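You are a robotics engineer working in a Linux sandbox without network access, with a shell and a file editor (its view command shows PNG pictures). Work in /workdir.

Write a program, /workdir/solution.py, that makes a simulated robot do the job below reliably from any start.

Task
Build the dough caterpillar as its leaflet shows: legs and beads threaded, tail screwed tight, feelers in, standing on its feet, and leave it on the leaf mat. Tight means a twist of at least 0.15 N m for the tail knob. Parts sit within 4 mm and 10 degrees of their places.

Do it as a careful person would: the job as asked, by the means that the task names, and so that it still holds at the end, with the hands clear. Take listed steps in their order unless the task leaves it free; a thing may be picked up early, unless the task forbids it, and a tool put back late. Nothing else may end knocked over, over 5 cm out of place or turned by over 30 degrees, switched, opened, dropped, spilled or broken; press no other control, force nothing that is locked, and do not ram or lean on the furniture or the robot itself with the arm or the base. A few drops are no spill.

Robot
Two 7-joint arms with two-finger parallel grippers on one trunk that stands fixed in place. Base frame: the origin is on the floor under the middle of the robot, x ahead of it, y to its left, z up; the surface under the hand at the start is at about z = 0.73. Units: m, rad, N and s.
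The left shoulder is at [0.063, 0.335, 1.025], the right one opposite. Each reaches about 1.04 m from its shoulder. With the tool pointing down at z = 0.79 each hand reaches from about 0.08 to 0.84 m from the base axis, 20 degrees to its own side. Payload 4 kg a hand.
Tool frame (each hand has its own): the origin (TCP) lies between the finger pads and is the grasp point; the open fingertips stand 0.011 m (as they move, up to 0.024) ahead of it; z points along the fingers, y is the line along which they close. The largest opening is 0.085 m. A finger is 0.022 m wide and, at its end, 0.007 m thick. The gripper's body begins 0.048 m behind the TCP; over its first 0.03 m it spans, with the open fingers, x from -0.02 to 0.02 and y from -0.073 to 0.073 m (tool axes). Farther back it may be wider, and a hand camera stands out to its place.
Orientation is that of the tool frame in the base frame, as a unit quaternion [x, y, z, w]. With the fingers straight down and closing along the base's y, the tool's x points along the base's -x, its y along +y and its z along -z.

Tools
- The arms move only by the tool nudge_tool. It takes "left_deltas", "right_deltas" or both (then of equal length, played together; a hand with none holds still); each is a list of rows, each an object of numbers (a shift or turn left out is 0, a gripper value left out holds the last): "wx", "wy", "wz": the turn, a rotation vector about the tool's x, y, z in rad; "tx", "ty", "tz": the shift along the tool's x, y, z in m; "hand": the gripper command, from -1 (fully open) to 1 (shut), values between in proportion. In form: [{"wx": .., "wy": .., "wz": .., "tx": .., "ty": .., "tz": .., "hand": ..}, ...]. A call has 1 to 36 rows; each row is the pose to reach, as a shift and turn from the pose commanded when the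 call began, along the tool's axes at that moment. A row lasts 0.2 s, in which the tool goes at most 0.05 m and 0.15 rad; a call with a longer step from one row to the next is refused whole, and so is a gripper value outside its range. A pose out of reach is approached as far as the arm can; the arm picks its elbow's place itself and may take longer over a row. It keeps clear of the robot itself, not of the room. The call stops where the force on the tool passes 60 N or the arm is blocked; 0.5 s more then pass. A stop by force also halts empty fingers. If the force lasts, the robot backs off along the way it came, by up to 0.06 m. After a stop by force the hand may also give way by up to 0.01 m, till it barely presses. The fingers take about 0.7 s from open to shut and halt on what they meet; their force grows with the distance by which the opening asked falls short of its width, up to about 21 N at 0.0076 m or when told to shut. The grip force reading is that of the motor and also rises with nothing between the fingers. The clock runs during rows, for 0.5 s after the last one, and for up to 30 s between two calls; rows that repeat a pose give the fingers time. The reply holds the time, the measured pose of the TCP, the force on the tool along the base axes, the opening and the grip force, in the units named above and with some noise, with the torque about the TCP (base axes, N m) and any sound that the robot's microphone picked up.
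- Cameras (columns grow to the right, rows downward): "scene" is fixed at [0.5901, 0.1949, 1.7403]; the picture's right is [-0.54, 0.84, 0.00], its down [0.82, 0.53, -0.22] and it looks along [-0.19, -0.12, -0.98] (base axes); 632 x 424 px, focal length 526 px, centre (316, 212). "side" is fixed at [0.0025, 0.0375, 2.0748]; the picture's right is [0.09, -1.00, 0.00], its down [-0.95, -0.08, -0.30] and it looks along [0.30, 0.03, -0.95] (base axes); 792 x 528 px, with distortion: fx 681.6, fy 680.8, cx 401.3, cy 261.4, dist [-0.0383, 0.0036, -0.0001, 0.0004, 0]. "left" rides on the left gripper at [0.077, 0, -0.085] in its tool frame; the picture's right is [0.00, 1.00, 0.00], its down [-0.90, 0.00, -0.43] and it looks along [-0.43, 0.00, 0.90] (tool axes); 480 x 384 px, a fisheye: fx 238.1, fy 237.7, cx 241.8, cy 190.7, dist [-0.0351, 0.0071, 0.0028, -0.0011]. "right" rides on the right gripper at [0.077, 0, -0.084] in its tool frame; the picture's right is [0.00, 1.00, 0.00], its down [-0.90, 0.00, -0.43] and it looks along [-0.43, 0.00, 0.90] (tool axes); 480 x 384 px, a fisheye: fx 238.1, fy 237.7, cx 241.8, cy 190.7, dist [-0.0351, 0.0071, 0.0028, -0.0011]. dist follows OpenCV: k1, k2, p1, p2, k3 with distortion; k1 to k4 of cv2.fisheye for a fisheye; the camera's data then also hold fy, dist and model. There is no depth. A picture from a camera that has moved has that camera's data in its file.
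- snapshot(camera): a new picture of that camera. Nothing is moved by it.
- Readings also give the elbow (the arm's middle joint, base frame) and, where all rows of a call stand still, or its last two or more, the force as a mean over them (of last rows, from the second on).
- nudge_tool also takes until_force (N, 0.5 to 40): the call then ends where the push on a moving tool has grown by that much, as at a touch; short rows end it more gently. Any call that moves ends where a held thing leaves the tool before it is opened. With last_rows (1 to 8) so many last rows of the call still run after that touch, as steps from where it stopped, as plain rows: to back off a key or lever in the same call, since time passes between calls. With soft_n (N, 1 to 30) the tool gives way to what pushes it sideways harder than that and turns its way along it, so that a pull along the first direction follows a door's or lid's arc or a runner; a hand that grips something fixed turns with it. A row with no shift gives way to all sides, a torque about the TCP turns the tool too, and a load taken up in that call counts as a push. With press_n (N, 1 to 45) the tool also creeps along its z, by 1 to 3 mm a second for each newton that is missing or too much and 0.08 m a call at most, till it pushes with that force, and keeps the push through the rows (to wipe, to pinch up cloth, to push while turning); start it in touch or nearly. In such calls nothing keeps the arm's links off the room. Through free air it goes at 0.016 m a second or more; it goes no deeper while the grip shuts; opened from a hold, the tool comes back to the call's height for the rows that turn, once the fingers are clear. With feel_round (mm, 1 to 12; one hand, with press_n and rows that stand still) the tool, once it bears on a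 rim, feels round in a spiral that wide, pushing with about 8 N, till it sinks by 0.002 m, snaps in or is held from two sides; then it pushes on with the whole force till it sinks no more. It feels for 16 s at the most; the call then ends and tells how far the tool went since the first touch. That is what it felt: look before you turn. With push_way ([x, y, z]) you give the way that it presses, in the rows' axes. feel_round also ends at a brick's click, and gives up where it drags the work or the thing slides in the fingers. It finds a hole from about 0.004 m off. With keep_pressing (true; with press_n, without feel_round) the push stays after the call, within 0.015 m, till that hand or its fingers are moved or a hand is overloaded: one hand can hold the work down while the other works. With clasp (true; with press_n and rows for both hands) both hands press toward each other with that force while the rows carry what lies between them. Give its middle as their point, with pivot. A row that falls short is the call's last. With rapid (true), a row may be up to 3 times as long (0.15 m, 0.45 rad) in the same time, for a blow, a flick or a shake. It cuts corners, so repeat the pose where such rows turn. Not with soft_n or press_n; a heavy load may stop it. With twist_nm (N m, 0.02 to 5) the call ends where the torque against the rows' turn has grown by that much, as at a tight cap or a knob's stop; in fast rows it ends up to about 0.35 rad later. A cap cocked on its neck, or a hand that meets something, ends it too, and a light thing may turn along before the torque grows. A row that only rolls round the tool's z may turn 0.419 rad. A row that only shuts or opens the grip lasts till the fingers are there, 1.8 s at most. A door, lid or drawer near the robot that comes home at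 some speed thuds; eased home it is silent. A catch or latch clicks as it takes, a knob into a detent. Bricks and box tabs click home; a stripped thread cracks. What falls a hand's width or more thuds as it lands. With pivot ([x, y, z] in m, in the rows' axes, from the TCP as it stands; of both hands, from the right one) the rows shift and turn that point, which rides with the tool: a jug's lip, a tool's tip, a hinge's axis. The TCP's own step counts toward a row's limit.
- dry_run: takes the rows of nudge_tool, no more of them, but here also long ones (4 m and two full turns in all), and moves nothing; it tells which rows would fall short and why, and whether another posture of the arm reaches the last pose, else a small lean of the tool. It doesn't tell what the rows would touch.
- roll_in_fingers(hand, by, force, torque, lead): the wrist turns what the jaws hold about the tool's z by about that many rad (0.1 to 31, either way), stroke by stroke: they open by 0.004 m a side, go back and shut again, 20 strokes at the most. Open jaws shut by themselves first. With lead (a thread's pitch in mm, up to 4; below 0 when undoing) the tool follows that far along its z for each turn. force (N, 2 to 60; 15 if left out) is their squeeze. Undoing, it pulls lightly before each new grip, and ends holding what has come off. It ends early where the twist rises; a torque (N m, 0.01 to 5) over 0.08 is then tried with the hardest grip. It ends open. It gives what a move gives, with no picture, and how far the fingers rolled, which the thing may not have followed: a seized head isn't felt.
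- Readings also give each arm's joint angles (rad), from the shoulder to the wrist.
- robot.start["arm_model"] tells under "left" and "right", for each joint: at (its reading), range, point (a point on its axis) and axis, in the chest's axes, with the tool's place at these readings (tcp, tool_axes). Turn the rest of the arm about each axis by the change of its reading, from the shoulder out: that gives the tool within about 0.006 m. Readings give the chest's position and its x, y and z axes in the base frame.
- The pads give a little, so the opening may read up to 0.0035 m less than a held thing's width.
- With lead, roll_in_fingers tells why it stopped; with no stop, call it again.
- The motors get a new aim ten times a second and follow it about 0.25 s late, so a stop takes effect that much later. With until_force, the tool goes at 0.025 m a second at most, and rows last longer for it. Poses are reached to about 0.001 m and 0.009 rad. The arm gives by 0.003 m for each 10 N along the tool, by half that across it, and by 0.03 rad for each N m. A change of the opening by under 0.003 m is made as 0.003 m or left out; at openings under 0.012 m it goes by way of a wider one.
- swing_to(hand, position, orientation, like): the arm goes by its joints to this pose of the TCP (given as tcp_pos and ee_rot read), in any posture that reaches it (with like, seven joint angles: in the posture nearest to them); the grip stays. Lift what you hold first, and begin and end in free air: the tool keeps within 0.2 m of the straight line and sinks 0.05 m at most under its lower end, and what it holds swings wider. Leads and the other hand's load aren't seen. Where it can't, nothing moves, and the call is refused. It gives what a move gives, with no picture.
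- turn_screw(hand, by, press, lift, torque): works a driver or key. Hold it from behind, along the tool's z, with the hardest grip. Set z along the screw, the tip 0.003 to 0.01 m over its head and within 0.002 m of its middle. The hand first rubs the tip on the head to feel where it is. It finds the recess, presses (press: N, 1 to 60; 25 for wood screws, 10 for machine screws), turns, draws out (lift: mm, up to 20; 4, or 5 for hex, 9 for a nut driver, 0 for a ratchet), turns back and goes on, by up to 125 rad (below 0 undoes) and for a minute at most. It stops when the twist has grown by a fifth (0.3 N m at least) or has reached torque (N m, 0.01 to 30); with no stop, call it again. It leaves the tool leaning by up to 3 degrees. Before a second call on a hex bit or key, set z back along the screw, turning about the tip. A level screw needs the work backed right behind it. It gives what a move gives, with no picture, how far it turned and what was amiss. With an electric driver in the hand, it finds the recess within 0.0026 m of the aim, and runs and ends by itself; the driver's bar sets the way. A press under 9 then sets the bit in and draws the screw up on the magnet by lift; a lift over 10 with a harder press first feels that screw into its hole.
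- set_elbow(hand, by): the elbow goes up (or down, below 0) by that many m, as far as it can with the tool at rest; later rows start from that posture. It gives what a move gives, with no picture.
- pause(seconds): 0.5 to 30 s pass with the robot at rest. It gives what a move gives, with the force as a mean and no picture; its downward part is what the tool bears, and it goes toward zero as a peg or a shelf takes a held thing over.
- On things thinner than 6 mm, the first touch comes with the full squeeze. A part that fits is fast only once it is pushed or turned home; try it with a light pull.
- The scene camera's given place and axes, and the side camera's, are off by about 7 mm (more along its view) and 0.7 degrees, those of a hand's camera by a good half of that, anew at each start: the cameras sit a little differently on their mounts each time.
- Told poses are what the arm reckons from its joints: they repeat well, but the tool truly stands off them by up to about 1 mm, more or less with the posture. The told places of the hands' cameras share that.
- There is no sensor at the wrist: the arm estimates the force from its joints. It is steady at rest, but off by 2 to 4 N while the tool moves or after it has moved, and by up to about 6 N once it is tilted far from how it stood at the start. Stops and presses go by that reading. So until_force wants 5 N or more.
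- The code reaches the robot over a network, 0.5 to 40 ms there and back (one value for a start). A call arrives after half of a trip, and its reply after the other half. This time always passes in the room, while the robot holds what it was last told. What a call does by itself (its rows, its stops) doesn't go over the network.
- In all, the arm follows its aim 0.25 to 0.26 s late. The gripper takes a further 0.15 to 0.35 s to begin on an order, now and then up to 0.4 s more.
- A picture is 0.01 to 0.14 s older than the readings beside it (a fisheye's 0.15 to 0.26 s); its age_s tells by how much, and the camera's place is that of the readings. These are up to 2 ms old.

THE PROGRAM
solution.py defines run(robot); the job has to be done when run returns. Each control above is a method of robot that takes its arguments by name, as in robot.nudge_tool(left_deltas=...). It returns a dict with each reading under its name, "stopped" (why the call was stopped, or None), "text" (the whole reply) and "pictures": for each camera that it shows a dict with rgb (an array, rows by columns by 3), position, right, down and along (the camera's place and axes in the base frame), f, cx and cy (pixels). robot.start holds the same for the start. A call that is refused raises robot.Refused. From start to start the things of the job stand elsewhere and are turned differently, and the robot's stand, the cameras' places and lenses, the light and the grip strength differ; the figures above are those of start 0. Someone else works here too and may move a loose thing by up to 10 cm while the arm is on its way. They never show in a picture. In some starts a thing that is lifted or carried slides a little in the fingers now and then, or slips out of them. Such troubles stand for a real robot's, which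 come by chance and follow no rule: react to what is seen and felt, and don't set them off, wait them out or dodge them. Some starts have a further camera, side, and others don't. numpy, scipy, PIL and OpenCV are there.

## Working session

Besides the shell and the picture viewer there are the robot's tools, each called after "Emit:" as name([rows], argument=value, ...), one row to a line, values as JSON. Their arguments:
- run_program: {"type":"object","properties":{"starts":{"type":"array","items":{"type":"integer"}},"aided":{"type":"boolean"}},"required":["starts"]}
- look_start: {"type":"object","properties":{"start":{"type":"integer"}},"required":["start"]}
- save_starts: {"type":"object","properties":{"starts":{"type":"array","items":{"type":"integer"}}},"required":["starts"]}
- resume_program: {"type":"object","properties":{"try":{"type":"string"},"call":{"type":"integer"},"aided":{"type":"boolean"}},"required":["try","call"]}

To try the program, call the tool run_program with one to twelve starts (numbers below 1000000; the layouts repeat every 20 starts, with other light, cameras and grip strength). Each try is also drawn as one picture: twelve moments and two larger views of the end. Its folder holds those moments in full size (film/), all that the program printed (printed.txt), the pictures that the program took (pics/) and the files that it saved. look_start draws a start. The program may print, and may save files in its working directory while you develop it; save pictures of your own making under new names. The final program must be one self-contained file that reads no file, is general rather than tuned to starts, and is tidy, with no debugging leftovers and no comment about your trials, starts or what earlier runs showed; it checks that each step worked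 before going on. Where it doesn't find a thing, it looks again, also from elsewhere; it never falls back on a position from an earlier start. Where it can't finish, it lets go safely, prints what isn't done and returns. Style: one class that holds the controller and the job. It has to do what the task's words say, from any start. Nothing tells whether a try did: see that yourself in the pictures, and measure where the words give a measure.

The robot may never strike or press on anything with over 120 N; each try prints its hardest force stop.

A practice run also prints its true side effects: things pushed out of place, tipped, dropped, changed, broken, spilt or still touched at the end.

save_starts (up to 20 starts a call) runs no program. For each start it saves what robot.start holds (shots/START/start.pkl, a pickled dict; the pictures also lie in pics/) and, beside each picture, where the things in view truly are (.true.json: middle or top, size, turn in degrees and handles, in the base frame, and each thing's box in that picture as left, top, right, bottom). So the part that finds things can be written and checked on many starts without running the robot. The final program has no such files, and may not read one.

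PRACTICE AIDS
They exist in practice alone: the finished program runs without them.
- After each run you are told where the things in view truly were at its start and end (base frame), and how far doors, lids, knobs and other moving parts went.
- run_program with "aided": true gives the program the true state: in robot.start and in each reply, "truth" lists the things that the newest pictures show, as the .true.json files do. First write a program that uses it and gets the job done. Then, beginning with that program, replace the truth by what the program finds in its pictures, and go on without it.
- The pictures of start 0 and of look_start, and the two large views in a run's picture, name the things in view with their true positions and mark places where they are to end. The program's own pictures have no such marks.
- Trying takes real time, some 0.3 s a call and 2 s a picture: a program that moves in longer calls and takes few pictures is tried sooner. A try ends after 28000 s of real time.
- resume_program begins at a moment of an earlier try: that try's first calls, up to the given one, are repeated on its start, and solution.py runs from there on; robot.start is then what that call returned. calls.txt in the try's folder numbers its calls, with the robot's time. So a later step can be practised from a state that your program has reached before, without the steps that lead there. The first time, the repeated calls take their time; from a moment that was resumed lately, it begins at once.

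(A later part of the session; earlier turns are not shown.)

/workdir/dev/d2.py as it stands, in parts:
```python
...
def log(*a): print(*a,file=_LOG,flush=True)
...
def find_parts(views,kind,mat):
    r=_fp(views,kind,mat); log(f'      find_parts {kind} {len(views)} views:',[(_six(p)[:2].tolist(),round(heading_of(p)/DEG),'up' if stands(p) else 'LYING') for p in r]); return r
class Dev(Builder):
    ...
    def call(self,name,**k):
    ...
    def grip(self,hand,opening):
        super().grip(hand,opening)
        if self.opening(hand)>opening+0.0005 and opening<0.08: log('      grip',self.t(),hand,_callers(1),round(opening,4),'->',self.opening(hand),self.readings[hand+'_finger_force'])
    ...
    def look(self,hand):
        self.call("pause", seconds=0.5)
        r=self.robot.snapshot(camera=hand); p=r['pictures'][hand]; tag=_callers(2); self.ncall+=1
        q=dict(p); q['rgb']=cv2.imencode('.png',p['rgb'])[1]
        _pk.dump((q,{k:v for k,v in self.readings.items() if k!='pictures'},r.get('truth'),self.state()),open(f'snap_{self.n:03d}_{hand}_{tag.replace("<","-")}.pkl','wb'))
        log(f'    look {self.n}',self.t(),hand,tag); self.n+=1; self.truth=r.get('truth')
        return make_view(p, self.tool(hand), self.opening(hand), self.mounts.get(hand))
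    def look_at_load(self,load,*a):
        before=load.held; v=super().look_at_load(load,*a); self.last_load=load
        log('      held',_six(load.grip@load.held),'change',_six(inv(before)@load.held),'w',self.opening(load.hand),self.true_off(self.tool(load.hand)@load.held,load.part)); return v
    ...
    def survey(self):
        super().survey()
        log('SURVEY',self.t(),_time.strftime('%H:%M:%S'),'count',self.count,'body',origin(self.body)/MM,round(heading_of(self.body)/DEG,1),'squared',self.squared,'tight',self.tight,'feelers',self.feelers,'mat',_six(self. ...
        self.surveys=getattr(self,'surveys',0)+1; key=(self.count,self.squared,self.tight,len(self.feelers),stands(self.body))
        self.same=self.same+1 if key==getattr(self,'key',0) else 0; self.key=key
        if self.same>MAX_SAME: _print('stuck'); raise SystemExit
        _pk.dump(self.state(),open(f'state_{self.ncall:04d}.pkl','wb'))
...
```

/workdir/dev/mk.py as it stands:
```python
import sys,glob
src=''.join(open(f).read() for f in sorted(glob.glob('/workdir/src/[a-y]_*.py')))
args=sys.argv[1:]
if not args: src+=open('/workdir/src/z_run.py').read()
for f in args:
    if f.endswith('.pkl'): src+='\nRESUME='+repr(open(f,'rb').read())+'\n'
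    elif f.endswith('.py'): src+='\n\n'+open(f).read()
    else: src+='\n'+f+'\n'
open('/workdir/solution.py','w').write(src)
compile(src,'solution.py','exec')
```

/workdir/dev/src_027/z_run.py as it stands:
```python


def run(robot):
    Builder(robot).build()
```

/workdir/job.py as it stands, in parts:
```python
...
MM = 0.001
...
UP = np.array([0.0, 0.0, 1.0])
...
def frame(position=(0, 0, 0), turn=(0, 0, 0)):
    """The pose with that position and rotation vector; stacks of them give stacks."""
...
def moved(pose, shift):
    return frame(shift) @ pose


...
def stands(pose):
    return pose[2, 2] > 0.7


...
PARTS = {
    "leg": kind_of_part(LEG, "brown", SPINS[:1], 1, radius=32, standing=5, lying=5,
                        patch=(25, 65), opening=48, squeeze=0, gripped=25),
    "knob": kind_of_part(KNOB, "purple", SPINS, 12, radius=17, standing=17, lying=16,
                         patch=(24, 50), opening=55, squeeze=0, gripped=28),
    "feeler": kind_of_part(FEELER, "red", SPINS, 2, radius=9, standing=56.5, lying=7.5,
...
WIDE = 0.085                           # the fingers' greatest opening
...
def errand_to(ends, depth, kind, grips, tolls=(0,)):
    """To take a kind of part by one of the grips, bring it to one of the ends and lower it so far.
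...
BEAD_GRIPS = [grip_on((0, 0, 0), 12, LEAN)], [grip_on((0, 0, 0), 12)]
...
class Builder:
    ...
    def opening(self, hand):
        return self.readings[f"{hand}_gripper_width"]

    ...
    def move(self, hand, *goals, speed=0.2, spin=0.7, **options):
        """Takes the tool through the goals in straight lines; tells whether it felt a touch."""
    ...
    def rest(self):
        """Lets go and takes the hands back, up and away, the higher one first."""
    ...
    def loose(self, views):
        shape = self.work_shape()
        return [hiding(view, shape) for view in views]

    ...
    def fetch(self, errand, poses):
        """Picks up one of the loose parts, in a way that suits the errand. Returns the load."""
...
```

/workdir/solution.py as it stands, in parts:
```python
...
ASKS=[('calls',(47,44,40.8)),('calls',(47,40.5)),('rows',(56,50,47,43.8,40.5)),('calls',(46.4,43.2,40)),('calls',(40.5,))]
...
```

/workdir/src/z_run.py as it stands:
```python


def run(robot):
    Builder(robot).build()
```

```bash
cd /workdir; for s in 11 2 13; do grep -E "^S |##|ERR|SOUND|look .*(pick_up|run<)" runs/032_start$s/log.txt | grep -v "fetch<run$" | cut -c1-170; done
```

```text
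S 20.38961038961039
    look 5 [39s c27] left pick_up<fetch
ERR the part isn't between the fingers
    look 7 [60s c39] left pick_up<fetch
  ## blue calls (47, 40.5) 2.2s 47.3/0.0 41.1/2.1 | 40.8/0.7 up 40.8/1.2
  ## blue calls (47, 40.5) 2.4s 46.9/0.0 40.5/1.5 | 40.5/1.2 up 40.5/0.5
  ## blue calls (47, 40.5) 2.3s 47.3/0.1 40.8/1.5 | 40.8/0.8 up 40.5/0.9
  ## blue calls (47, 40.5) 2.4s 47.6/0.0 40.8/1.2 | 40.8/1.0 up 41.1/1.1
ERR stopped in row 2 (left hand): the held thing left the tool; the commanded pose is now the measured one
    look 9 [116s c80] left pick_up<fetch
  ## orange rows (56, 50, 47, 43.8, 40.5) 2.9s 41.1/4.2! | 41.1/1.0 up 41.1/0.7
  ## orange rows (56, 50, 47, 43.8, 40.5) 2.1s 40.5/1.3 | 40.5/1.1 up 40.5/1.2
  ## orange rows (56, 50, 47, 43.8, 40.5) 1.9s 40.8/2.1 | 40.5/1.6 up 40.5/1.8
  ## orange rows (56, 50, 47, 43.8, 40.5) 1.9s 40.8/2.1 | 40.5/1.3 up 40.5/1.0
    look 10 [148s c108] left run<_run_code
    look 12 [173s c121] right pick_up<fetch
  ## orange calls (46.4, 43.2, 40) 4.3s 46.9/0.0 43.2/0.6 40.8/0.6! | 40.8/0.8 up 40.8/0.5
  ## orange calls (46.4, 43.2, 40) 3.9s 46.2/0.0 43.5/0.0 40.1/1.3 | 40.1/1.0 up 40.1/2.0
  ## orange calls (46.4, 43.2, 40) 3.8s 46.9/0.1 43.2/0.0 39.1/2.0 | 39.1/2.1 up 39.1/1.7
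  ## orange calls (46.4, 43.2, 40) 4.0s 46.9/0.1 43.2/0.4 41.1/0.9! | 40.8/1.1 up 40.8/0.6
    look 13 [212s c157] right run<_run_code
    look 15 [236s c170] right pick_up<fetch
  ## red calls (40.5,) 1.3s 40.1/1.6 | 40.1/1.7 up 40.1/0.9
  ## red calls (40.5,) 2.0s 41.1/1.0! | 40.8/1.1 up 40.8/1.1
  ## red calls (40.5,) 1.4s 40.5/2.0 | 40.5/1.1 up 40.1/1.5
  ## red calls (40.5,) 1.3s 40.8/1.8 | 40.8/1.3 up 40.8/1.0
    look 16 [266s c198] right run<_run_code
S 22.727272727272727
    look 5 [38s c27] right pick_up<fetch
ERR the part isn't between the fingers
    look 7 [58s c39] left pick_up<fetch
  ## blue calls (47, 40.5) 2.1s 47.1/0.0 41.1/2.2 | 41.1/1.0 up 40.8/1.2
  ## blue calls (47, 40.5) 3.0s 46.8/0.1 41.1/0.8 | 41.1/0.7 up 40.8/1.7
  ## blue calls (47, 40.5) 3.1s 46.8/0.0 41.1/1.0! | 41.1/1.0 up 41.1/1.0
  ## blue calls (47, 40.5) 2.1s 47.1/0.0 41.1/2.5 | 40.8/1.5 up 40.5/1.2
    look 8 [92s c71] left run<_run_code
    look 10 [119s c84] left pick_up<fetch
  ## orange rows (56, 50, 47, 43.8, 40.5) 2.1s 41.1/2.0 | 40.8/0.9 up 40.8/0.6
  ## orange rows (56, 50, 47, 43.8, 40.5) 2.1s 40.8/2.4 | 40.8/1.6 up 40.5/1.2
  ## orange rows (56, 50, 47, 43.8, 40.5) 2.1s 40.8/2.3 | 40.8/1.4 up 40.5/1.0
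  ## orange rows (56, 50, 47, 43.8, 40.5) 2.0s 40.8/2.7 | 40.8/1.1 up 40.5/1.2
    look 11 [151s c112] left run<_run_code
    look 13 [180s c126] right pick_up<fetch
  ## orange calls (46.4, 43.2, 40) 3.2s 46.5/0.0 43.5/1.1 40.8/2.4 | 40.5/2.0 up 40.5/1.0
  ## orange calls (46.4, 43.2, 40) 3.7s 46.5/0.0 43.5/0.8 40.8/2.3 | 40.5/2.0 up 40.5/1.6
  ## orange calls (46.4, 43.2, 40) 3.5s 46.5/0.0 43.5/0.5 40.5/1.9 | 40.5/2.0 up 40.5/1.8
  ## orange calls (46.4, 43.2, 40) 3.7s 46.5/0.0 43.5/0.2 40.8/2.2 | 40.5/1.1 up 40.5/1.7
    look 14 [218s c162] right run<_run_code
    look 16 [239s c174] right pick_up<fetch
  ## red calls (40.5,) 1.3s 40.8/1.4 | 40.8/1.2 up 40.8/0.8
  ## red calls (40.5,) 2.6s 44.4/0.1! | 41.1/0.8 up 41.1/0.7
  ## red calls (40.5,) 1.1s 40.8/1.3 | 40.8/0.9 up 40.8/1.0
  ## red calls (40.5,) 1.1s 41.1/1.2 | 41.1/1.0 up 41.1/1.1
    look 17 [269s c202] right run<_run_code
S 44.54545454545454
    look 5 [37s c27] left pick_up<fetch
  ## blue calls (47, 44, 40.8) 3.6s 47.2/0.1 44.4/0.0 34.0/10.2 | 40.8/0.9
ERR stopped in row 1 (left hand): the held thing left the tool; the commanded pose is now the measured one
    look 7 [68s c47] right pick_up<fetch
  ## blue calls (47, 40.5) 3.2s 47.2/0.0 41.3/0.6! | 40.8/0.1 up 40.8/1.0
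  ## blue calls (47, 40.5) 2.4s 46.7/0.0 39.6/1.2 | 39.6/0.8 up 39.6/1.2
  ## blue calls (47, 40.5) 2.0s 47.6/0.0 39.6/1.5 | 39.6/1.2 up 39.6/0.9
  ## blue calls (47, 40.5) 2.5s 47.6/0.2 39.6/1.1 | 39.6/1.7 up 39.2/1.0
    look 8 [102s c79] right run<_run_code
ERR the orange is no longer where it was
    look 11 [145s c100] right pick_up<fetch
  ## orange calls (46.4, 43.2, 40) 3.2s 46.4/0.0 43.6/0.4 38.4/3.6 | 38.4/3.7 up 38.4/3.5
  ## orange calls (46.4, 43.2, 40) 3.4s 46.0/0.0 43.2/0.7 38.4/3.1 | 38.4/3.8 up 38.4/2.8
  ## orange calls (46.4, 43.2, 40) 3.8s 46.0/0.1 43.2/0.5 48.0/1.0! | 40.4/1.7 up 40.4/2.2
  ## orange calls (46.4, 43.2, 40) 4.2s 46.0/0.1 43.6/0.6 40.4/1.0! | 40.4/1.2 up 40.4/1.3
    look 12 [184s c136] right run<_run_code
    look 14 [209s c149] right pick_up<fetch
  ## red calls (40.5,) 1.1s 40.8/1.5 | 40.8/1.7 up 40.8/1.7
  ## red calls (40.5,) 1.1s 38.8/16.4 | 40.8/0.7
ERR stopped in row 1 (right hand): the held thing left the tool; the commanded pose is now the measured one
```

```bash
cd /workdir; cat > dev/x31.py <<'E'
def run(robot):
    global DEV
    b=DEV=Dev(robot); b.setbacks=0; b.truth=None
    b.survey()
    b.grip('right',0); log('S',b.readings['right_finger_force']/0.77); b.grip('right',WIDE)
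    beads=[(k,p) for k in('blue','orange','red') for p in find_parts(b.loose(b.views),k,b.mat) if stands(p)]
    Dev.holds=lambda self,load: True
    for (kind,pose),(mode,ask) in zip(beads,ASKS):
        PARTS[kind].squeeze=64*MM
        try:
            e=errand_to([moved(pose,0.1*UP)],0.02,kind,BEAD_GRIPS[0])
            load=b.fetch(e,[pose]); h=load.hand
            def st(): return f"{b.opening(h)/MM:.1f}/{b.readings[h+'_finger_force']}"+('!' if b.readings['stopped'] else '')
            start=b.aims[h]
            for k in range(5):
                out=[]; t=b.readings['t']
                if mode=='moving':
                    b.call('nudge_tool',**{h+'_deltas':[{'tx':0.0005,'hand':1-2*ask*MM/WIDE}]}); out.append(st())
                    b.aims[h]=b.aims[h]@frame((0.0005,0,0))
                    for _ in range(3): b.call('pause',seconds=0.5); out.append(st())
                else:
                    b.move(h,moved(start,0.025*UP),speed=0.1); b.grip(h,ask*MM); out.append(st())
                    b.move(h,start,speed=0.02); out.append(st()); out.append(b.readings[h+'_contact_force'])
                try:
                    b.move(h,moved(start,0.03*UP),speed=0.1); out.append('up '+st())
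                    if k in(0,4): b.look_at_load(load)
                    b.move(h,moved(start,0.002*UP),speed=0.1); b.move(h,start,speed=0.01)
                finally: log('  ##',kind,mode,ask,*out)
                b.grip(h,0.064)
            b.look(h)
        except RuntimeError as e: log('ERR',e)
        b.rest()
E
python3 dev/mk.py dev/d2.py "ASKS=[('moving',40.5),('push',41.5),('moving',40.5),('push',41),('moving',41.5)]" dev/x31.py
```

```text
(no output)
```

Emit:
run_program(starts=[11,13], aided=true)

```text
start 11: the program ran to its end; ended at 314 s after 248 calls; force stops 0; side effects: none; picture: runs/033_start11/film.png
truly, at the start (base frame, m): leaf mat top [0.535, 0.04, 0.732], turned -90.0 degrees; caterpillar head middle [0.489, 0.009, 0.864], turned -15.0 degrees; leg piece middle [0.346, 0.099, 0.735], turned -34.0 degrees; dough bead middle [0.365, -0.009, 0.748], turned 80.0 degrees; dough bead middle [0.466, 0.312, 0.748], turned 71.0 degrees; leg piece middle [0.371, -0.189, 0.735], turned 37.0 degrees; dough bead middle [0.372, -0.089, 0.748], turned 100.0 degrees; dough bead middle [0.334, 0.204, 0.748], turned 69.0 degrees; leg piece middle [0.336, 0.33, 0.735], turned 172.0 degrees; dough bead middle [0.483, -0.26, 0.748], turned 59.0 degrees; feeler middle [0.572, 0.332, 0.765], turned 119.0 degrees; feeler middle [0.595, 0.29, 0.765], turned 119.0 degrees; tail knob middle [0.579, -0.233, 0.747], turned -91.0 degrees; feeler block middle [0.584, 0.311, 0.741], turned -61.0 degrees; door lever middle [0.089, 0.522, 1.021], turned to -0.0 degrees (shut 0.0, open 40.0); dough caterpillar leaflet middle [0.767, -0.067, 0.863], turned -88.0 degrees
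truly, at the end (base frame, m): leaf mat top [0.535, 0.04, 0.732], turned -90.0 degrees; caterpillar head middle [0.489, 0.009, 0.864], turned -15.0 degrees; leg piece middle [0.346, 0.099, 0.735], turned -34.0 degrees; dough bead middle [0.394, 0.056, 0.748], turned 68.0 degrees; dough bead middle [0.466, 0.312, 0.748], turned 73.0 degrees; leg piece middle [0.371, -0.189, 0.735], turned 37.0 degrees; dough bead middle [0.368, -0.08, 0.748], turned 103.0 degrees; dough bead middle [0.338, 0.204, 0.748], turned 76.0 degrees; leg piece middle [0.336, 0.33, 0.735], turned 172.0 degrees; dough bead middle [0.478, -0.267, 0.748], turned 64.0 degrees; feeler middle [0.572, 0.332, 0.765], turned 119.0 degrees; feeler middle [0.595, 0.29, 0.765], turned 119.0 degrees; tail knob middle [0.579, -0.233, 0.747], turned -91.0 degrees; feeler block middle [0.584, 0.311, 0.741], turned -61.0 degrees; heart middle [0.467, -0.383, 0.739], turned -80.0 degrees; dough caterpillar leaflet middle [0.767, -0.067, 0.863], turned -88.0 degrees
truly, parts that move: door lever turns from 0 (shut) to 40 (open) degrees: -0 at the start, -0 to -0 on the way, -0 at the end

start 13: the program ran to its end; ended at 283 s after 224 calls; force stops 0; side effects: none; picture: runs/033_start13/film.png
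truly, at the start (base frame, m): leaf mat top [0.535, 0.04, 0.732], turned -90.0 degrees; caterpillar head middle [0.551, -0.007, 0.864], turned 20.0 degrees; leg piece middle [0.338, 0.082, 0.735], turned 0.0 degrees; dough bead middle [0.389, 0.005, 0.748], turned 92.0 degrees; dough bead middle [0.51, 0.335, 0.748], turned 85.0 degrees; leg piece middle [0.397, -0.198, 0.735], turned 4.0 degrees; dough bead middle [0.382, -0.064, 0.748], turned 66.0 degrees; dough bead middle [0.379, 0.206, 0.748], turned 67.0 degrees; leg piece middle [0.416, 0.332, 0.735], turned -172.0 degrees; dough bead middle [0.498, -0.215, 0.748], turned 89.0 degrees; feeler middle [0.618, 0.331, 0.765], turned 78.0 degrees; feeler middle [0.608, 0.284, 0.765], turned 78.0 degrees; tail knob middle [0.595, -0.205, 0.747], turned -59.0 degrees; feeler block middle [0.613, 0.307, 0.741], turned -102.0 degrees
truly, at the end (base frame, m): leaf mat top [0.535, 0.04, 0.732], turned -90.0 degrees; caterpillar head middle [0.551, -0.007, 0.864], turned 20.0 degrees; leg piece middle [0.338, 0.082, 0.735], turned 0.0 degrees; dough bead middle [0.393, -0.003, 0.748], turned 105.0 degrees; dough bead middle [0.51, 0.335, 0.748], turned 85.0 degrees; leg piece middle [0.397, -0.198, 0.735], turned 4.0 degrees; dough bead middle [0.383, -0.062, 0.748], turned 68.0 degrees; dough bead middle [0.379, 0.205, 0.748], turned 68.0 degrees; leg piece middle [0.416, 0.332, 0.735], turned -172.0 degrees; dough bead middle [0.493, -0.219, 0.748], turned 87.0 degrees; feeler middle [0.618, 0.331, 0.765], turned 78.0 degrees; feeler middle [0.608, 0.284, 0.765], turned 78.0 degrees; tail knob middle [0.595, -0.205, 0.747], turned -59.0 degrees; feeler block middle [0.613, 0.307, 0.741], turned -102.0 degrees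; heart middle [0.467, -0.383, 0.739], turned -80.0 degrees; door lever middle [0.088, 0.522, 1.021], turned to -0.0 degrees (shut 0.0, open 40.0)
truly, parts that move: door lever turns from 0 (shut) to 40 (open) degrees: -0 at the start, -0 to -0 on the way, -0 at the end
```

```bash
cd /workdir; for s in 11 13; do grep -E "^S |##|ERR|SOUND|held \[|look .*(pick_up|run<)" runs/033_start$s/log.txt | grep -v "fetch<run$" | cut -c1-170; done
```

```text
S 21.16883116883117
    look 5 [39s c27] left pick_up<fetch
ERR the part isn't between the fingers
    look 7 [61s c39] left pick_up<fetch
      held [ 0.3 -0.1 -0.5  0.   0.4  0. ] change [-0.2 -0.1 -0.9  0.   0.4  0. ] w 0.0422 true-est [-0.03 -0.13 -0.96] tilt 5 yaw 76.0 vs -179
  ## blue push 41.5 41.1/0.0 42.2/1.3 [2.2, -0.6, 0.2] up 42.2/1.6
  ## blue push 41.5 42.2/0.0 49.0/1.3 [2.0, -0.1, -2.8] up 42.5/1.2
  ## blue push 41.5 41.5/0.1 42.2/1.2 [1.7, -1.3, 1.1] up 42.5/1.0
  ## blue push 41.5 42.2/0.0 50.3/1.8 [1.7, 0.2, 0.1] up 42.8/1.1
      held [-0.1 -0.1 -5.8  0.  -0.4  0. ] change [-0.3  0.1 -5.3 -0.  -0.8  0. ] w 0.0415 true-est [ 4.3  -0.46  0.88] tilt 13 yaw 77.0 vs -179
  ## blue push 41.5 41.1/0.0 42.2/1.4 [2.3, -0.8, 0.2] up 41.5/0.1
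    look 10 [108s c82] left run<_run_code
    look 12 [133s c95] left pick_up<fetch
      held [ 0.3 -0.   0.2  0.  -0.2 -0. ] change [-0.  -0.  -0.1  0.  -0.2 -0. ] w 0.0408 true-est [-0.21  0.11 -0.37] tilt 0 yaw 71.0 vs 88
  ## orange moving 40.5 41.1/2.0 40.8/1.3 40.8/0.8 40.8/1.2 up 40.8/0.9
  ## orange moving 40.5 40.5/1.3 40.1/1.4 40.1/1.3 40.1/1.2 up 40.1/1.3
  ## orange moving 40.5 40.8/2.5 40.5/1.3 40.5/1.1 40.5/1.2 up 40.5/0.8
  ## orange moving 40.5 40.8/1.6 40.8/0.8 40.8/1.3 40.8/0.5 up 40.8/0.8
      held [ 0.3 -0.  -0.   0.  -0.2 -0. ] change [-0.  -0.  -0.2  0.  -0.  -0. ] w 0.0401 true-est [-0.22 -0.57 -0.76] tilt 0 yaw 73.0 vs 89
  ## orange moving 40.5 40.1/1.3 40.1/1.2 40.1/1.1 40.1/1.3 up 40.1/1.2
    look 15 [178s c143] left run<_run_code
    look 17 [205s c156] right pick_up<fetch
      held [ 0.4 -0.2  0.4  0.2 -0.9 -0. ] change [ 0.3 -0.2  0.7  0.2 -0.9 -0. ] w 0.0411 true-est [-0.31 -1.83 -0.66] tilt 0 yaw 59.0 vs -121
  ## orange push 41 41.1/0.1 41.1/1.6 [-1.5, 0.8, 0.5] up 41.1/1.0
  ## orange push 41 41.1/0.0 42.2/0.6 [-2.3, 0.3, -1.5] up 42.2/0.2
  ## orange push 41 40.8/0.0 42.2/2.7 [-0.8, 0.3, 2.0] up 41.5/0.7
  ## orange push 41 41.1/0.0 41.1/1.5 [-0.7, 1.3, 1.2] up 41.1/0.9
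      held [ 0.4 -0.2  0.4  0.2 -0.8 -0. ] change [-0. -0. -0.  0.  0.  0.] w 0.0415 true-est [-3.26 -6.67 -1.6 ] tilt 1 yaw 64.0 vs -121
  ## orange push 41 40.8/0.0 41.5/2.0 [-0.8, 1.0, 1.5] up 41.5/0.5
    look 20 [251s c199] right run<_run_code
    look 22 [274s c211] right pick_up<fetch
      held [-0.2 -0.1  0.4 -0.  -0.   0. ] change [ 0.  -0.1  0.1 -0.  -0.   0. ] w 0.0415 true-est [-0.12  1.14 -0.7 ] tilt 0 yaw 100.0 vs 118
  ## red moving 41.5 42.2/1.6 41.5/0.9 41.5/1.3 41.5/1.2 up 41.5/0.8
  ## red moving 41.5 41.5/0.0! 41.5/0.8 41.5/0.3 41.5/0.9 up 41.5/0.8
  ## red moving 41.5 42.2/0.6 42.2/0.5 42.2/0.4 42.2/0.4 up 42.2/0.2
  ## red moving 41.5 39.4/15.6 42.2/0.2 42.5/0.6 42.5/0.5
ERR stopped in row 1 (right hand): the held thing left the tool; the commanded pose is now the measured one
S 44.285714285714285
    look 5 [39s c27] left pick_up<fetch
      held [ 0.1 -0.2  0.5  0.1 -0.8 -0. ] change [ 0.2 -0.2  0.3  0.1 -0.8 -0. ] w 0.0408 true-est [-0.1   0.26 -0.69] tilt 0 yaw 67.0 vs -87
  ## blue moving 40.5 40.8/1.3 40.8/1.7 40.8/1.1 40.8/1.7 up 40.8/1.6
  ## blue moving 40.5 39.2/2.5 39.2/2.5 39.2/2.4 39.2/2.2 up 39.2/2.5
  ## blue moving 40.5 40.4/0.0! 40.8/0.4 40.8/0.7 40.8/0.2 up 40.8/0.2
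  ## blue moving 40.5 40.8/0.8 40.8/1.0 40.8/0.7 40.8/0.5 up 40.8/0.4
      held [ 0.5 -0.1  0.9  0.1 -1.6 -0. ] change [ 0.3  0.1  0.5  0.  -0.8 -0. ] w 0.0413 true-est [ 0.04 -0.36 -1.  ] tilt 0 yaw 68.0 vs -87
  ## blue moving 40.5 41.3/0.5 41.3/0.3 41.3/0.7 41.3/0.4 up 41.3/1.0
    look 8 [85s c75] left run<_run_code
    look 10 [109s c88] right pick_up<fetch
      held [ 0.3 -0.1 -0.3  0.1 -0.8  0. ] change [ 0.3 -0.1 -0.6  0.1 -0.8  0. ] w 0.0416 true-est [ 0.3  -1.26 -1.43] tilt 0 yaw 94.0 vs -60
  ## blue push 41.5 41.3/0.1 42.0/3.7 [1.9, -0.3, 4.9] up 41.6/0.8
  ## blue push 41.5 41.6/0.1 39.2/2.8 [0.4, -1.6, 5.0] up 42.3/0.0
  ## blue push 41.5 41.3/0.0 41.6/1.3 [-1.0, -0.1, 7.1] up 42.0/0.9
  ## blue push 41.5 41.6/0.1 42.0/1.3 [1.3, -2.8, 3.0] up 42.0/1.1
      held [ 0.7  0.2  1.3  0.1 -0.4  0. ] change [ 0.3  0.4  1.5 -0.   0.4  0. ] w 0.042 true-est [ 4.24 -6.88 -2.34] tilt 1 yaw 105.0 vs -60
  ## blue push 41.5 42.0/0.0 42.3/1.4 [-0.8, -2.3, 5.6] up 42.0/0.7
    look 13 [154s c131] right run<_run_code
    look 15 [179s c144] right pick_up<fetch
  ## orange moving 40.5 36.0/17.4 40.8/1.0 40.8/0.2 40.8/1.6
ERR stopped in row 1 (right hand): the held thing left the tool; the commanded pose is now the measured one
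ERR the orange is no longer where it was
    look 18 [229s c172] right pick_up<fetch
      held [ 0.5 -0.   0.3 -0.   0.   0. ] change [-0.  -0.  -0.3 -0.   0.   0. ] w 0.0416 true-est [-0.25 -0.68 -0.85] tilt 0 yaw 67.0 vs 90
  ## red moving 41.5 41.6/0.9 41.6/1.2 41.6/1.0 41.6/0.5 up 41.6/0.5
  ## red moving 41.5 40.4/2.4 40.4/1.3 40.4/2.0 40.4/1.5 up 40.4/1.7
  ## red moving 41.5 41.6/0.7 41.6/1.4 41.6/0.9 41.6/0.7 up 41.6/0.6
  ## red moving 41.5 40.8/2.1 40.8/1.4 40.4/1.3 40.4/0.4 up 40.4/1.4
      held [ 0.5 -0.1  0.4 -0.  -0.1  0. ] change [ 0.  -0.   0.1  0.  -0.2  0. ] w 0.0408 true-est [ 0.08  0.3  -0.55] tilt 0 yaw 68.0 vs 90
  ## red moving 41.5 40.8/1.6 40.8/1.7 40.8/1.5 40.8/1.7 up 40.8/0.9
    look 21 [275s c220] right run<_run_code
```

```bash
cd /workdir; cat > dev/x32.py <<'E'
def run(robot):
    import time
    h='right'
    def order(a,**k):
        t=order.t; r=robot.nudge_tool(right_deltas=[{'hand':1-2*a*MM/WIDE,**k}]); order.t=r['t']
        return f"{r[h+'_gripper_width']/MM:.1f}/{r[h+'_finger_force']}({r['t']-t:.1f})"
    order.t=0
    log(list(robot.dry_run(right_deltas=[{'tx':0.001}]).keys()))
    log([k for k in robot.snapshot(camera='right').keys()])
    for a in (40.5,43,41.5):
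        out=[]
        for k in range(25): order(64); out.append(order(a))
        log(a,*out)
    out=[]
    for k in range(25): order(64,tx=0.0005); out.append(order(40.5,tx=-0.0005))
    log('moving',*out)
    for step in (0.5,1,1.5,2,2.5,-0.5,-1,-1.5,-2,-2.5):
        out=[]
        for k in range(4): order(64); out+=[order(43),order(43+step),'|']
        log('step',step,*out)
E
python3 dev/mk.py dev/d2.py dev/x32.py
```

```text
(no output)
```

Emit:
run_program(starts=[11], aided=true)

```text
start 11: the program ran to its end; ended at 370 s after 322 calls; force stops 0; side effects: none; picture: runs/034_start11/film.png
truly, at the start (base frame, m): leaf mat top [0.535, 0.04, 0.732], turned -90.0 degrees; caterpillar head middle [0.489, 0.009, 0.864], turned -15.0 degrees; leg piece middle [0.346, 0.099, 0.735], turned -34.0 degrees; dough bead middle [0.365, -0.009, 0.748], turned 80.0 degrees; dough bead middle [0.466, 0.312, 0.748], turned 71.0 degrees; leg piece middle [0.371, -0.189, 0.735], turned 37.0 degrees; dough bead middle [0.372, -0.089, 0.748], turned 100.0 degrees; dough bead middle [0.334, 0.204, 0.748], turned 69.0 degrees; leg piece middle [0.336, 0.33, 0.735], turned 172.0 degrees; dough bead middle [0.483, -0.26, 0.748], turned 59.0 degrees; feeler middle [0.572, 0.332, 0.765], turned 119.0 degrees; feeler middle [0.595, 0.29, 0.765], turned 119.0 degrees; tail knob middle [0.579, -0.233, 0.747], turned -91.0 degrees; feeler block middle [0.584, 0.311, 0.741], turned -61.0 degrees; door lever middle [0.089, 0.522, 1.021], turned to -0.0 degrees (shut 0.0, open 40.0); dough caterpillar leaflet middle [0.767, -0.067, 0.863], turned -88.0 degrees
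truly, at the end (base frame, m): leaf mat top [0.535, 0.04, 0.732], turned -90.0 degrees; caterpillar head middle [0.489, 0.009, 0.864], turned -15.0 degrees; leg piece middle [0.346, 0.099, 0.735], turned -34.0 degrees; dough bead middle [0.365, -0.009, 0.748], turned 80.0 degrees; dough bead middle [0.466, 0.312, 0.748], turned 71.0 degrees; leg piece middle [0.371, -0.189, 0.735], turned 37.0 degrees; dough bead middle [0.372, -0.089, 0.748], turned 100.0 degrees; dough bead middle [0.334, 0.204, 0.748], turned 69.0 degrees; leg piece middle [0.336, 0.33, 0.735], turned 172.0 degrees; dough bead middle [0.483, -0.26, 0.748], turned 59.0 degrees; feeler middle [0.572, 0.332, 0.765], turned 119.0 degrees; feeler middle [0.595, 0.29, 0.765], turned 119.0 degrees; tail knob middle [0.579, -0.233, 0.747], turned -91.0 degrees; feeler block middle [0.584, 0.311, 0.741], turned -61.0 degrees; door lever middle [0.089, 0.522, 1.021], turned to -0.0 degrees (shut 0.0, open 40.0); dough caterpillar leaflet middle [0.767, -0.067, 0.863], turned -88.0 degrees
truly, parts that move: door lever turns from 0 (shut) to 40 (open) degrees: -0 at the start, -0 to -0 on the way, -0 at the end
```

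```bash
cd /workdir; cat runs/034_start11/log.txt
```

```text
['stopped', 'text', 'every row is in reach', 'truth', 'pictures']
['stopped', 'text', 'taken', 'truth', 'pictures']
40.5 40.5/0.1(1.1) 40.5/0.0(1.1) 40.5/0.0(1.3) 40.5/0.0(1.1) 40.5/0.0(1.3) 40.5/0.1(1.1) 40.5/0.0(1.1) 40.5/0.1(1.1) 40.5/0.2(1.1) 40.5/0.1(1.3) 40.5/0.0(1.1) 40.5/0.0(1.3) 40.5/0.1(1.1) 40.5/0.1(1.1) 40.5/0.0(1.3) 40.5/0.2(1.3) 40.5/0.1(1.1) 40.5/0.1(1.1) 40.5/0.1(1.3) 40.5/0.2(1.3) 40.1/0.0(1.3) 40.1/0.1(1.3) 40.1/0.0(1.1) 40.1/0.0(1.1) 40.1/0.0(1.3)
43 43.2/0.1(1.1) 43.2/0.1(1.4) 43.2/0.0(1.1) 43.2/0.0(1.1) 43.2/0.1(1.1) 43.2/0.1(1.3) 43.2/0.0(1.3) 43.2/0.0(1.1) 43.2/0.1(1.1) 43.2/0.1(1.1) 43.2/0.0(1.3) 43.2/0.2(1.5) 43.2/0.1(1.3) 43.2/0.0(1.2) 43.2/0.0(1.5) 43.2/0.2(1.1) 43.2/0.0(1.1) 43.2/0.0(1.1) 43.2/0.2(1.3) 43.2/0.2(1.1) 43.2/0.0(1.1) 43.2/0.1(1.1) 43.2/0.1(1.3) 43.2/0.1(1.1) 43.2/0.1(1.3)
41.5 41.1/0.1(1.1) 41.1/0.1(1.1) 41.1/0.1(1.3) 41.1/0.0(1.1) 41.1/0.1(1.2) 41.1/0.0(1.1) 41.1/0.0(1.1) 41.1/0.0(1.1) 41.1/0.1(1.3) 41.1/0.0(1.3) 41.1/0.0(1.4) 41.1/0.1(1.1) 41.1/0.0(1.1) 41.1/0.0(1.3) 41.1/0.1(1.1) 41.1/0.0(1.1) 41.1/0.0(1.2) 41.1/0.1(1.3) 41.1/0.1(1.3) 41.1/0.0(1.3) 41.1/0.1(1.1) 41.1/0.1(1.4) 41.1/0.2(1.1) 42.2/0.1(1.3) 42.2/0.1(1.1)
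moving 40.1/0.1(1.1) 40.1/0.0(1.3) 40.1/0.0(1.2) 40.1/0.0(1.1) 40.1/0.1(1.3) 40.1/0.2(1.3) 40.1/0.1(1.3) 40.1/0.2(1.2) 40.1/0.1(1.1) 41.1/0.0(1.1) 41.1/0.0(1.1) 41.1/0.1(1.1) 41.1/0.1(1.1) 41.1/0.0(1.2) 41.1/0.0(1.1) 41.1/0.0(1.1) 41.1/0.1(1.1) 41.1/0.1(1.3) 41.1/0.1(1.1) 41.1/0.1(1.2) 41.1/0.0(1.1) 41.1/0.0(1.3) 41.1/0.1(1.3) 41.1/0.0(1.3) 41.1/0.1(1.1)
step 0.5 43.2/0.1(1.1) 43.2/0.0(0.7) | 43.2/0.1(1.1) 43.2/0.0(0.7) | 43.2/0.0(1.3) 43.2/0.1(0.7) | 42.8/0.0(1.2) 42.8/0.0(0.7) |
step 1 42.8/0.1(1.3) 42.8/0.1(0.7) | 42.8/0.1(1.1) 42.8/0.1(0.7) | 42.8/0.0(1.1) 42.8/0.0(0.7) | 42.8/0.1(1.4) 42.8/0.1(0.7) |
step 1.5 42.8/0.2(1.1) 42.8/0.1(0.7) | 42.8/0.0(1.5) 42.8/0.1(0.7) | 42.8/0.1(1.3) 42.8/0.2(0.7) | 42.8/0.0(1.2) 42.8/0.1(0.7) |
step 2 42.8/0.1(1.1) 45.9/0.1(1.2) | 42.8/0.0(1.3) 45.9/0.1(1.4) | 43.2/0.0(1.1) 45.9/0.0(1.3) | 43.2/0.1(1.1) 45.9/0.1(1.2) |
step 2.5 43.2/0.1(1.1) 45.9/0.0(1.2) | 43.2/0.0(1.3) 45.9/0.0(1.2) | 43.2/0.1(1.1) 45.9/0.0(1.2) | 43.2/0.0(1.1) 45.9/0.0(1.2) |
step -0.5 43.2/0.1(1.4) 43.2/0.2(0.7) | 43.2/0.0(1.1) 43.2/0.1(0.7) | 43.2/0.1(1.1) 43.2/0.1(0.7) | 43.2/0.1(1.1) 43.2/0.1(0.7) |
step -1 43.2/0.0(1.2) 43.2/0.0(0.7) | 43.2/0.0(1.1) 43.2/0.1(0.7) | 43.2/0.0(1.3) 43.2/0.0(0.7) | 43.2/0.1(1.1) 43.2/0.1(0.7) |
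step -1.5 43.2/0.1(1.1) 43.2/0.0(0.7) | 43.2/0.1(1.1) 43.2/0.1(0.7) | 43.2/0.1(1.1) 43.2/0.0(0.7) | 43.2/0.0(1.3) 43.2/0.1(0.7) |
step -2 43.2/0.0(1.3) 40.1/0.0(1.2) | 43.2/0.0(1.1) 40.1/0.1(1.2) | 43.2/0.1(1.3) 40.1/0.0(1.2) | 43.2/0.1(1.2) 40.1/0.1(1.2) |
step -2.5 43.2/0.0(1.3) 40.1/0.1(1.2) | 42.8/0.1(1.5) 40.1/0.0(1.2) | 42.8/0.0(1.1) 40.1/0.0(1.2) | 42.8/0.0(1.2) 40.1/0.1(1.2) |
```

```bash
cd /workdir; cat > dev/x31.py <<'E'
def run(robot):
    global DEV
    b=DEV=Dev(robot); b.setbacks=0; b.truth=None
    b.survey()
    b.grip('right',0); log('S',b.readings['right_finger_force']/0.77); b.grip('right',WIDE)
    beads=[(k,p) for k in('red','orange','blue') for p in find_parts(b.loose(b.views),k,b.mat) if stands(p)]
    Dev.holds=lambda self,load: True
    for (kind,pose),ask in zip(beads,ASKS):
        PARTS[kind].squeeze=64*MM; out=[]
        try:
            e=errand_to([moved(pose,0.1*UP)],0.02,kind,BEAD_GRIPS[0])
            load=b.fetch(e,[pose]); h=load.hand
            def st(): return f"{b.opening(h)/MM:.1f}/{b.readings[h+'_finger_force']}"+('!' if b.readings['stopped'] else '')
            start=b.aims[h]
            for k in range(14):
                t=b.readings['t']; b.grip(h,ask*MM); out.append(st()+f"({b.readings['t']-t:.1f})")
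                b.move(h,moved(start,0.05*UP),speed=0.15); out.append('up '+st())
                if k in(0,13): b.look_at_load(load)
                b.move(h,moved(start,0.001*UP),speed=0.1); out.append('|')
                b.grip(h,0.056); b.move(h,start,speed=0.02)
            b.look(h)
        except RuntimeError as e: log('ERR',e)
        log('  ##',kind,ask,*out)
        b.rest()
E
python3 dev/mk.py dev/d2.py "ASKS=[43,42,43.8,42.5,43]" dev/x31.py
```

```text
(no output)
```

Emit:
run_program(starts=[11,13], aided=true)

```text
start 11: the program ran to its end; ended at 518 s after 471 calls; force stops 0; side effects: none; picture: runs/035_start11/film.png
truly, at the start (base frame, m): leaf mat top [0.535, 0.04, 0.732], turned -90.0 degrees; caterpillar head middle [0.489, 0.009, 0.864], turned -15.0 degrees; leg piece middle [0.346, 0.099, 0.735], turned -34.0 degrees; dough bead middle [0.365, -0.009, 0.748], turned 80.0 degrees; dough bead middle [0.466, 0.312, 0.748], turned 71.0 degrees; leg piece middle [0.371, -0.189, 0.735], turned 37.0 degrees; dough bead middle [0.372, -0.089, 0.748], turned 100.0 degrees; dough bead middle [0.334, 0.204, 0.748], turned 69.0 degrees; leg piece middle [0.336, 0.33, 0.735], turned 172.0 degrees; dough bead middle [0.483, -0.26, 0.748], turned 59.0 degrees; feeler middle [0.572, 0.332, 0.765], turned 119.0 degrees; feeler middle [0.595, 0.29, 0.765], turned 119.0 degrees; tail knob middle [0.579, -0.233, 0.747], turned -91.0 degrees; feeler block middle [0.584, 0.311, 0.741], turned -61.0 degrees; door lever middle [0.089, 0.522, 1.021], turned to -0.0 degrees (shut 0.0, open 40.0); dough caterpillar leaflet middle [0.767, -0.067, 0.863], turned -88.0 degrees
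truly, at the end (base frame, m): leaf mat top [0.535, 0.04, 0.732], turned -90.0 degrees; caterpillar head middle [0.489, 0.009, 0.864], turned -15.0 degrees; leg piece middle [0.346, 0.099, 0.735], turned -34.0 degrees; dough bead middle [0.365, -0.004, 0.748], turned 76.0 degrees; dough bead middle [0.466, 0.312, 0.748], turned 72.0 degrees; leg piece middle [0.371, -0.189, 0.735], turned 37.0 degrees; dough bead middle [0.373, -0.098, 0.748], turned 106.0 degrees; dough bead middle [0.333, 0.204, 0.748], turned 72.0 degrees; leg piece middle [0.336, 0.33, 0.735], turned 172.0 degrees; dough bead middle [0.392, -0.238, 0.751], turned -106.0 degrees; feeler middle [0.572, 0.332, 0.765], turned 119.0 degrees; feeler middle [0.595, 0.29, 0.765], turned 119.0 degrees; tail knob middle [0.579, -0.233, 0.747], turned -91.0 degrees; feeler block middle [0.584, 0.311, 0.741], turned -61.0 degrees; heart middle [0.467, -0.383, 0.739], turned -80.0 degrees; dough caterpillar leaflet middle [0.767, -0.067, 0.863], turned -88.0 degrees
truly, parts that move: door lever turns from 0 (shut) to 40 (open) degrees: -0 at the start, -0 to -0 on the way, -0 at the end

start 13: the program ran to its end; ended at 518 s after 472 calls; force stops 0; side effects: none; picture: runs/035_start13/film.png
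truly, at the start (base frame, m): leaf mat top [0.535, 0.04, 0.732], turned -90.0 degrees; caterpillar head middle [0.551, -0.007, 0.864], turned 20.0 degrees; leg piece middle [0.338, 0.082, 0.735], turned 0.0 degrees; dough bead middle [0.389, 0.005, 0.748], turned 92.0 degrees; dough bead middle [0.51, 0.335, 0.748], turned 85.0 degrees; leg piece middle [0.397, -0.198, 0.735], turned 4.0 degrees; dough bead middle [0.382, -0.064, 0.748], turned 66.0 degrees; dough bead middle [0.379, 0.206, 0.748], turned 67.0 degrees; leg piece middle [0.416, 0.332, 0.735], turned -172.0 degrees; dough bead middle [0.498, -0.215, 0.748], turned 89.0 degrees; feeler middle [0.618, 0.331, 0.765], turned 78.0 degrees; feeler middle [0.608, 0.284, 0.765], turned 78.0 degrees; tail knob middle [0.595, -0.205, 0.747], turned -59.0 degrees; feeler block middle [0.613, 0.307, 0.741], turned -102.0 degrees
truly, at the end (base frame, m): leaf mat top [0.535, 0.04, 0.732], turned -90.0 degrees; caterpillar head middle [0.551, -0.007, 0.864], turned 20.0 degrees; leg piece middle [0.338, 0.082, 0.735], turned 0.0 degrees; dough bead middle [0.39, 0.005, 0.748], turned 94.0 degrees; dough bead middle [0.51, 0.336, 0.748], turned 76.0 degrees; leg piece middle [0.397, -0.198, 0.735], turned 4.0 degrees; dough bead middle [0.383, -0.064, 0.748], turned 69.0 degrees; dough bead middle [0.379, 0.203, 0.748], turned 71.0 degrees; leg piece middle [0.416, 0.332, 0.735], turned -172.0 degrees; dough bead middle [0.495, -0.212, 0.748], turned 93.0 degrees; feeler middle [0.618, 0.331, 0.765], turned 78.0 degrees; feeler middle [0.608, 0.284, 0.765], turned 78.0 degrees; tail knob middle [0.595, -0.205, 0.747], turned -59.0 degrees; feeler block middle [0.613, 0.307, 0.741], turned -102.0 degrees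; heart middle [0.467, -0.383, 0.739], turned -80.0 degrees; door lever middle [0.088, 0.522, 1.021], turned to -0.0 degrees (shut 0.0, open 40.0)
truly, parts that move: door lever turns from 0 (shut) to 40 (open) degrees: -0 at the start, -0 to -0 on the way, -0 at the end
```

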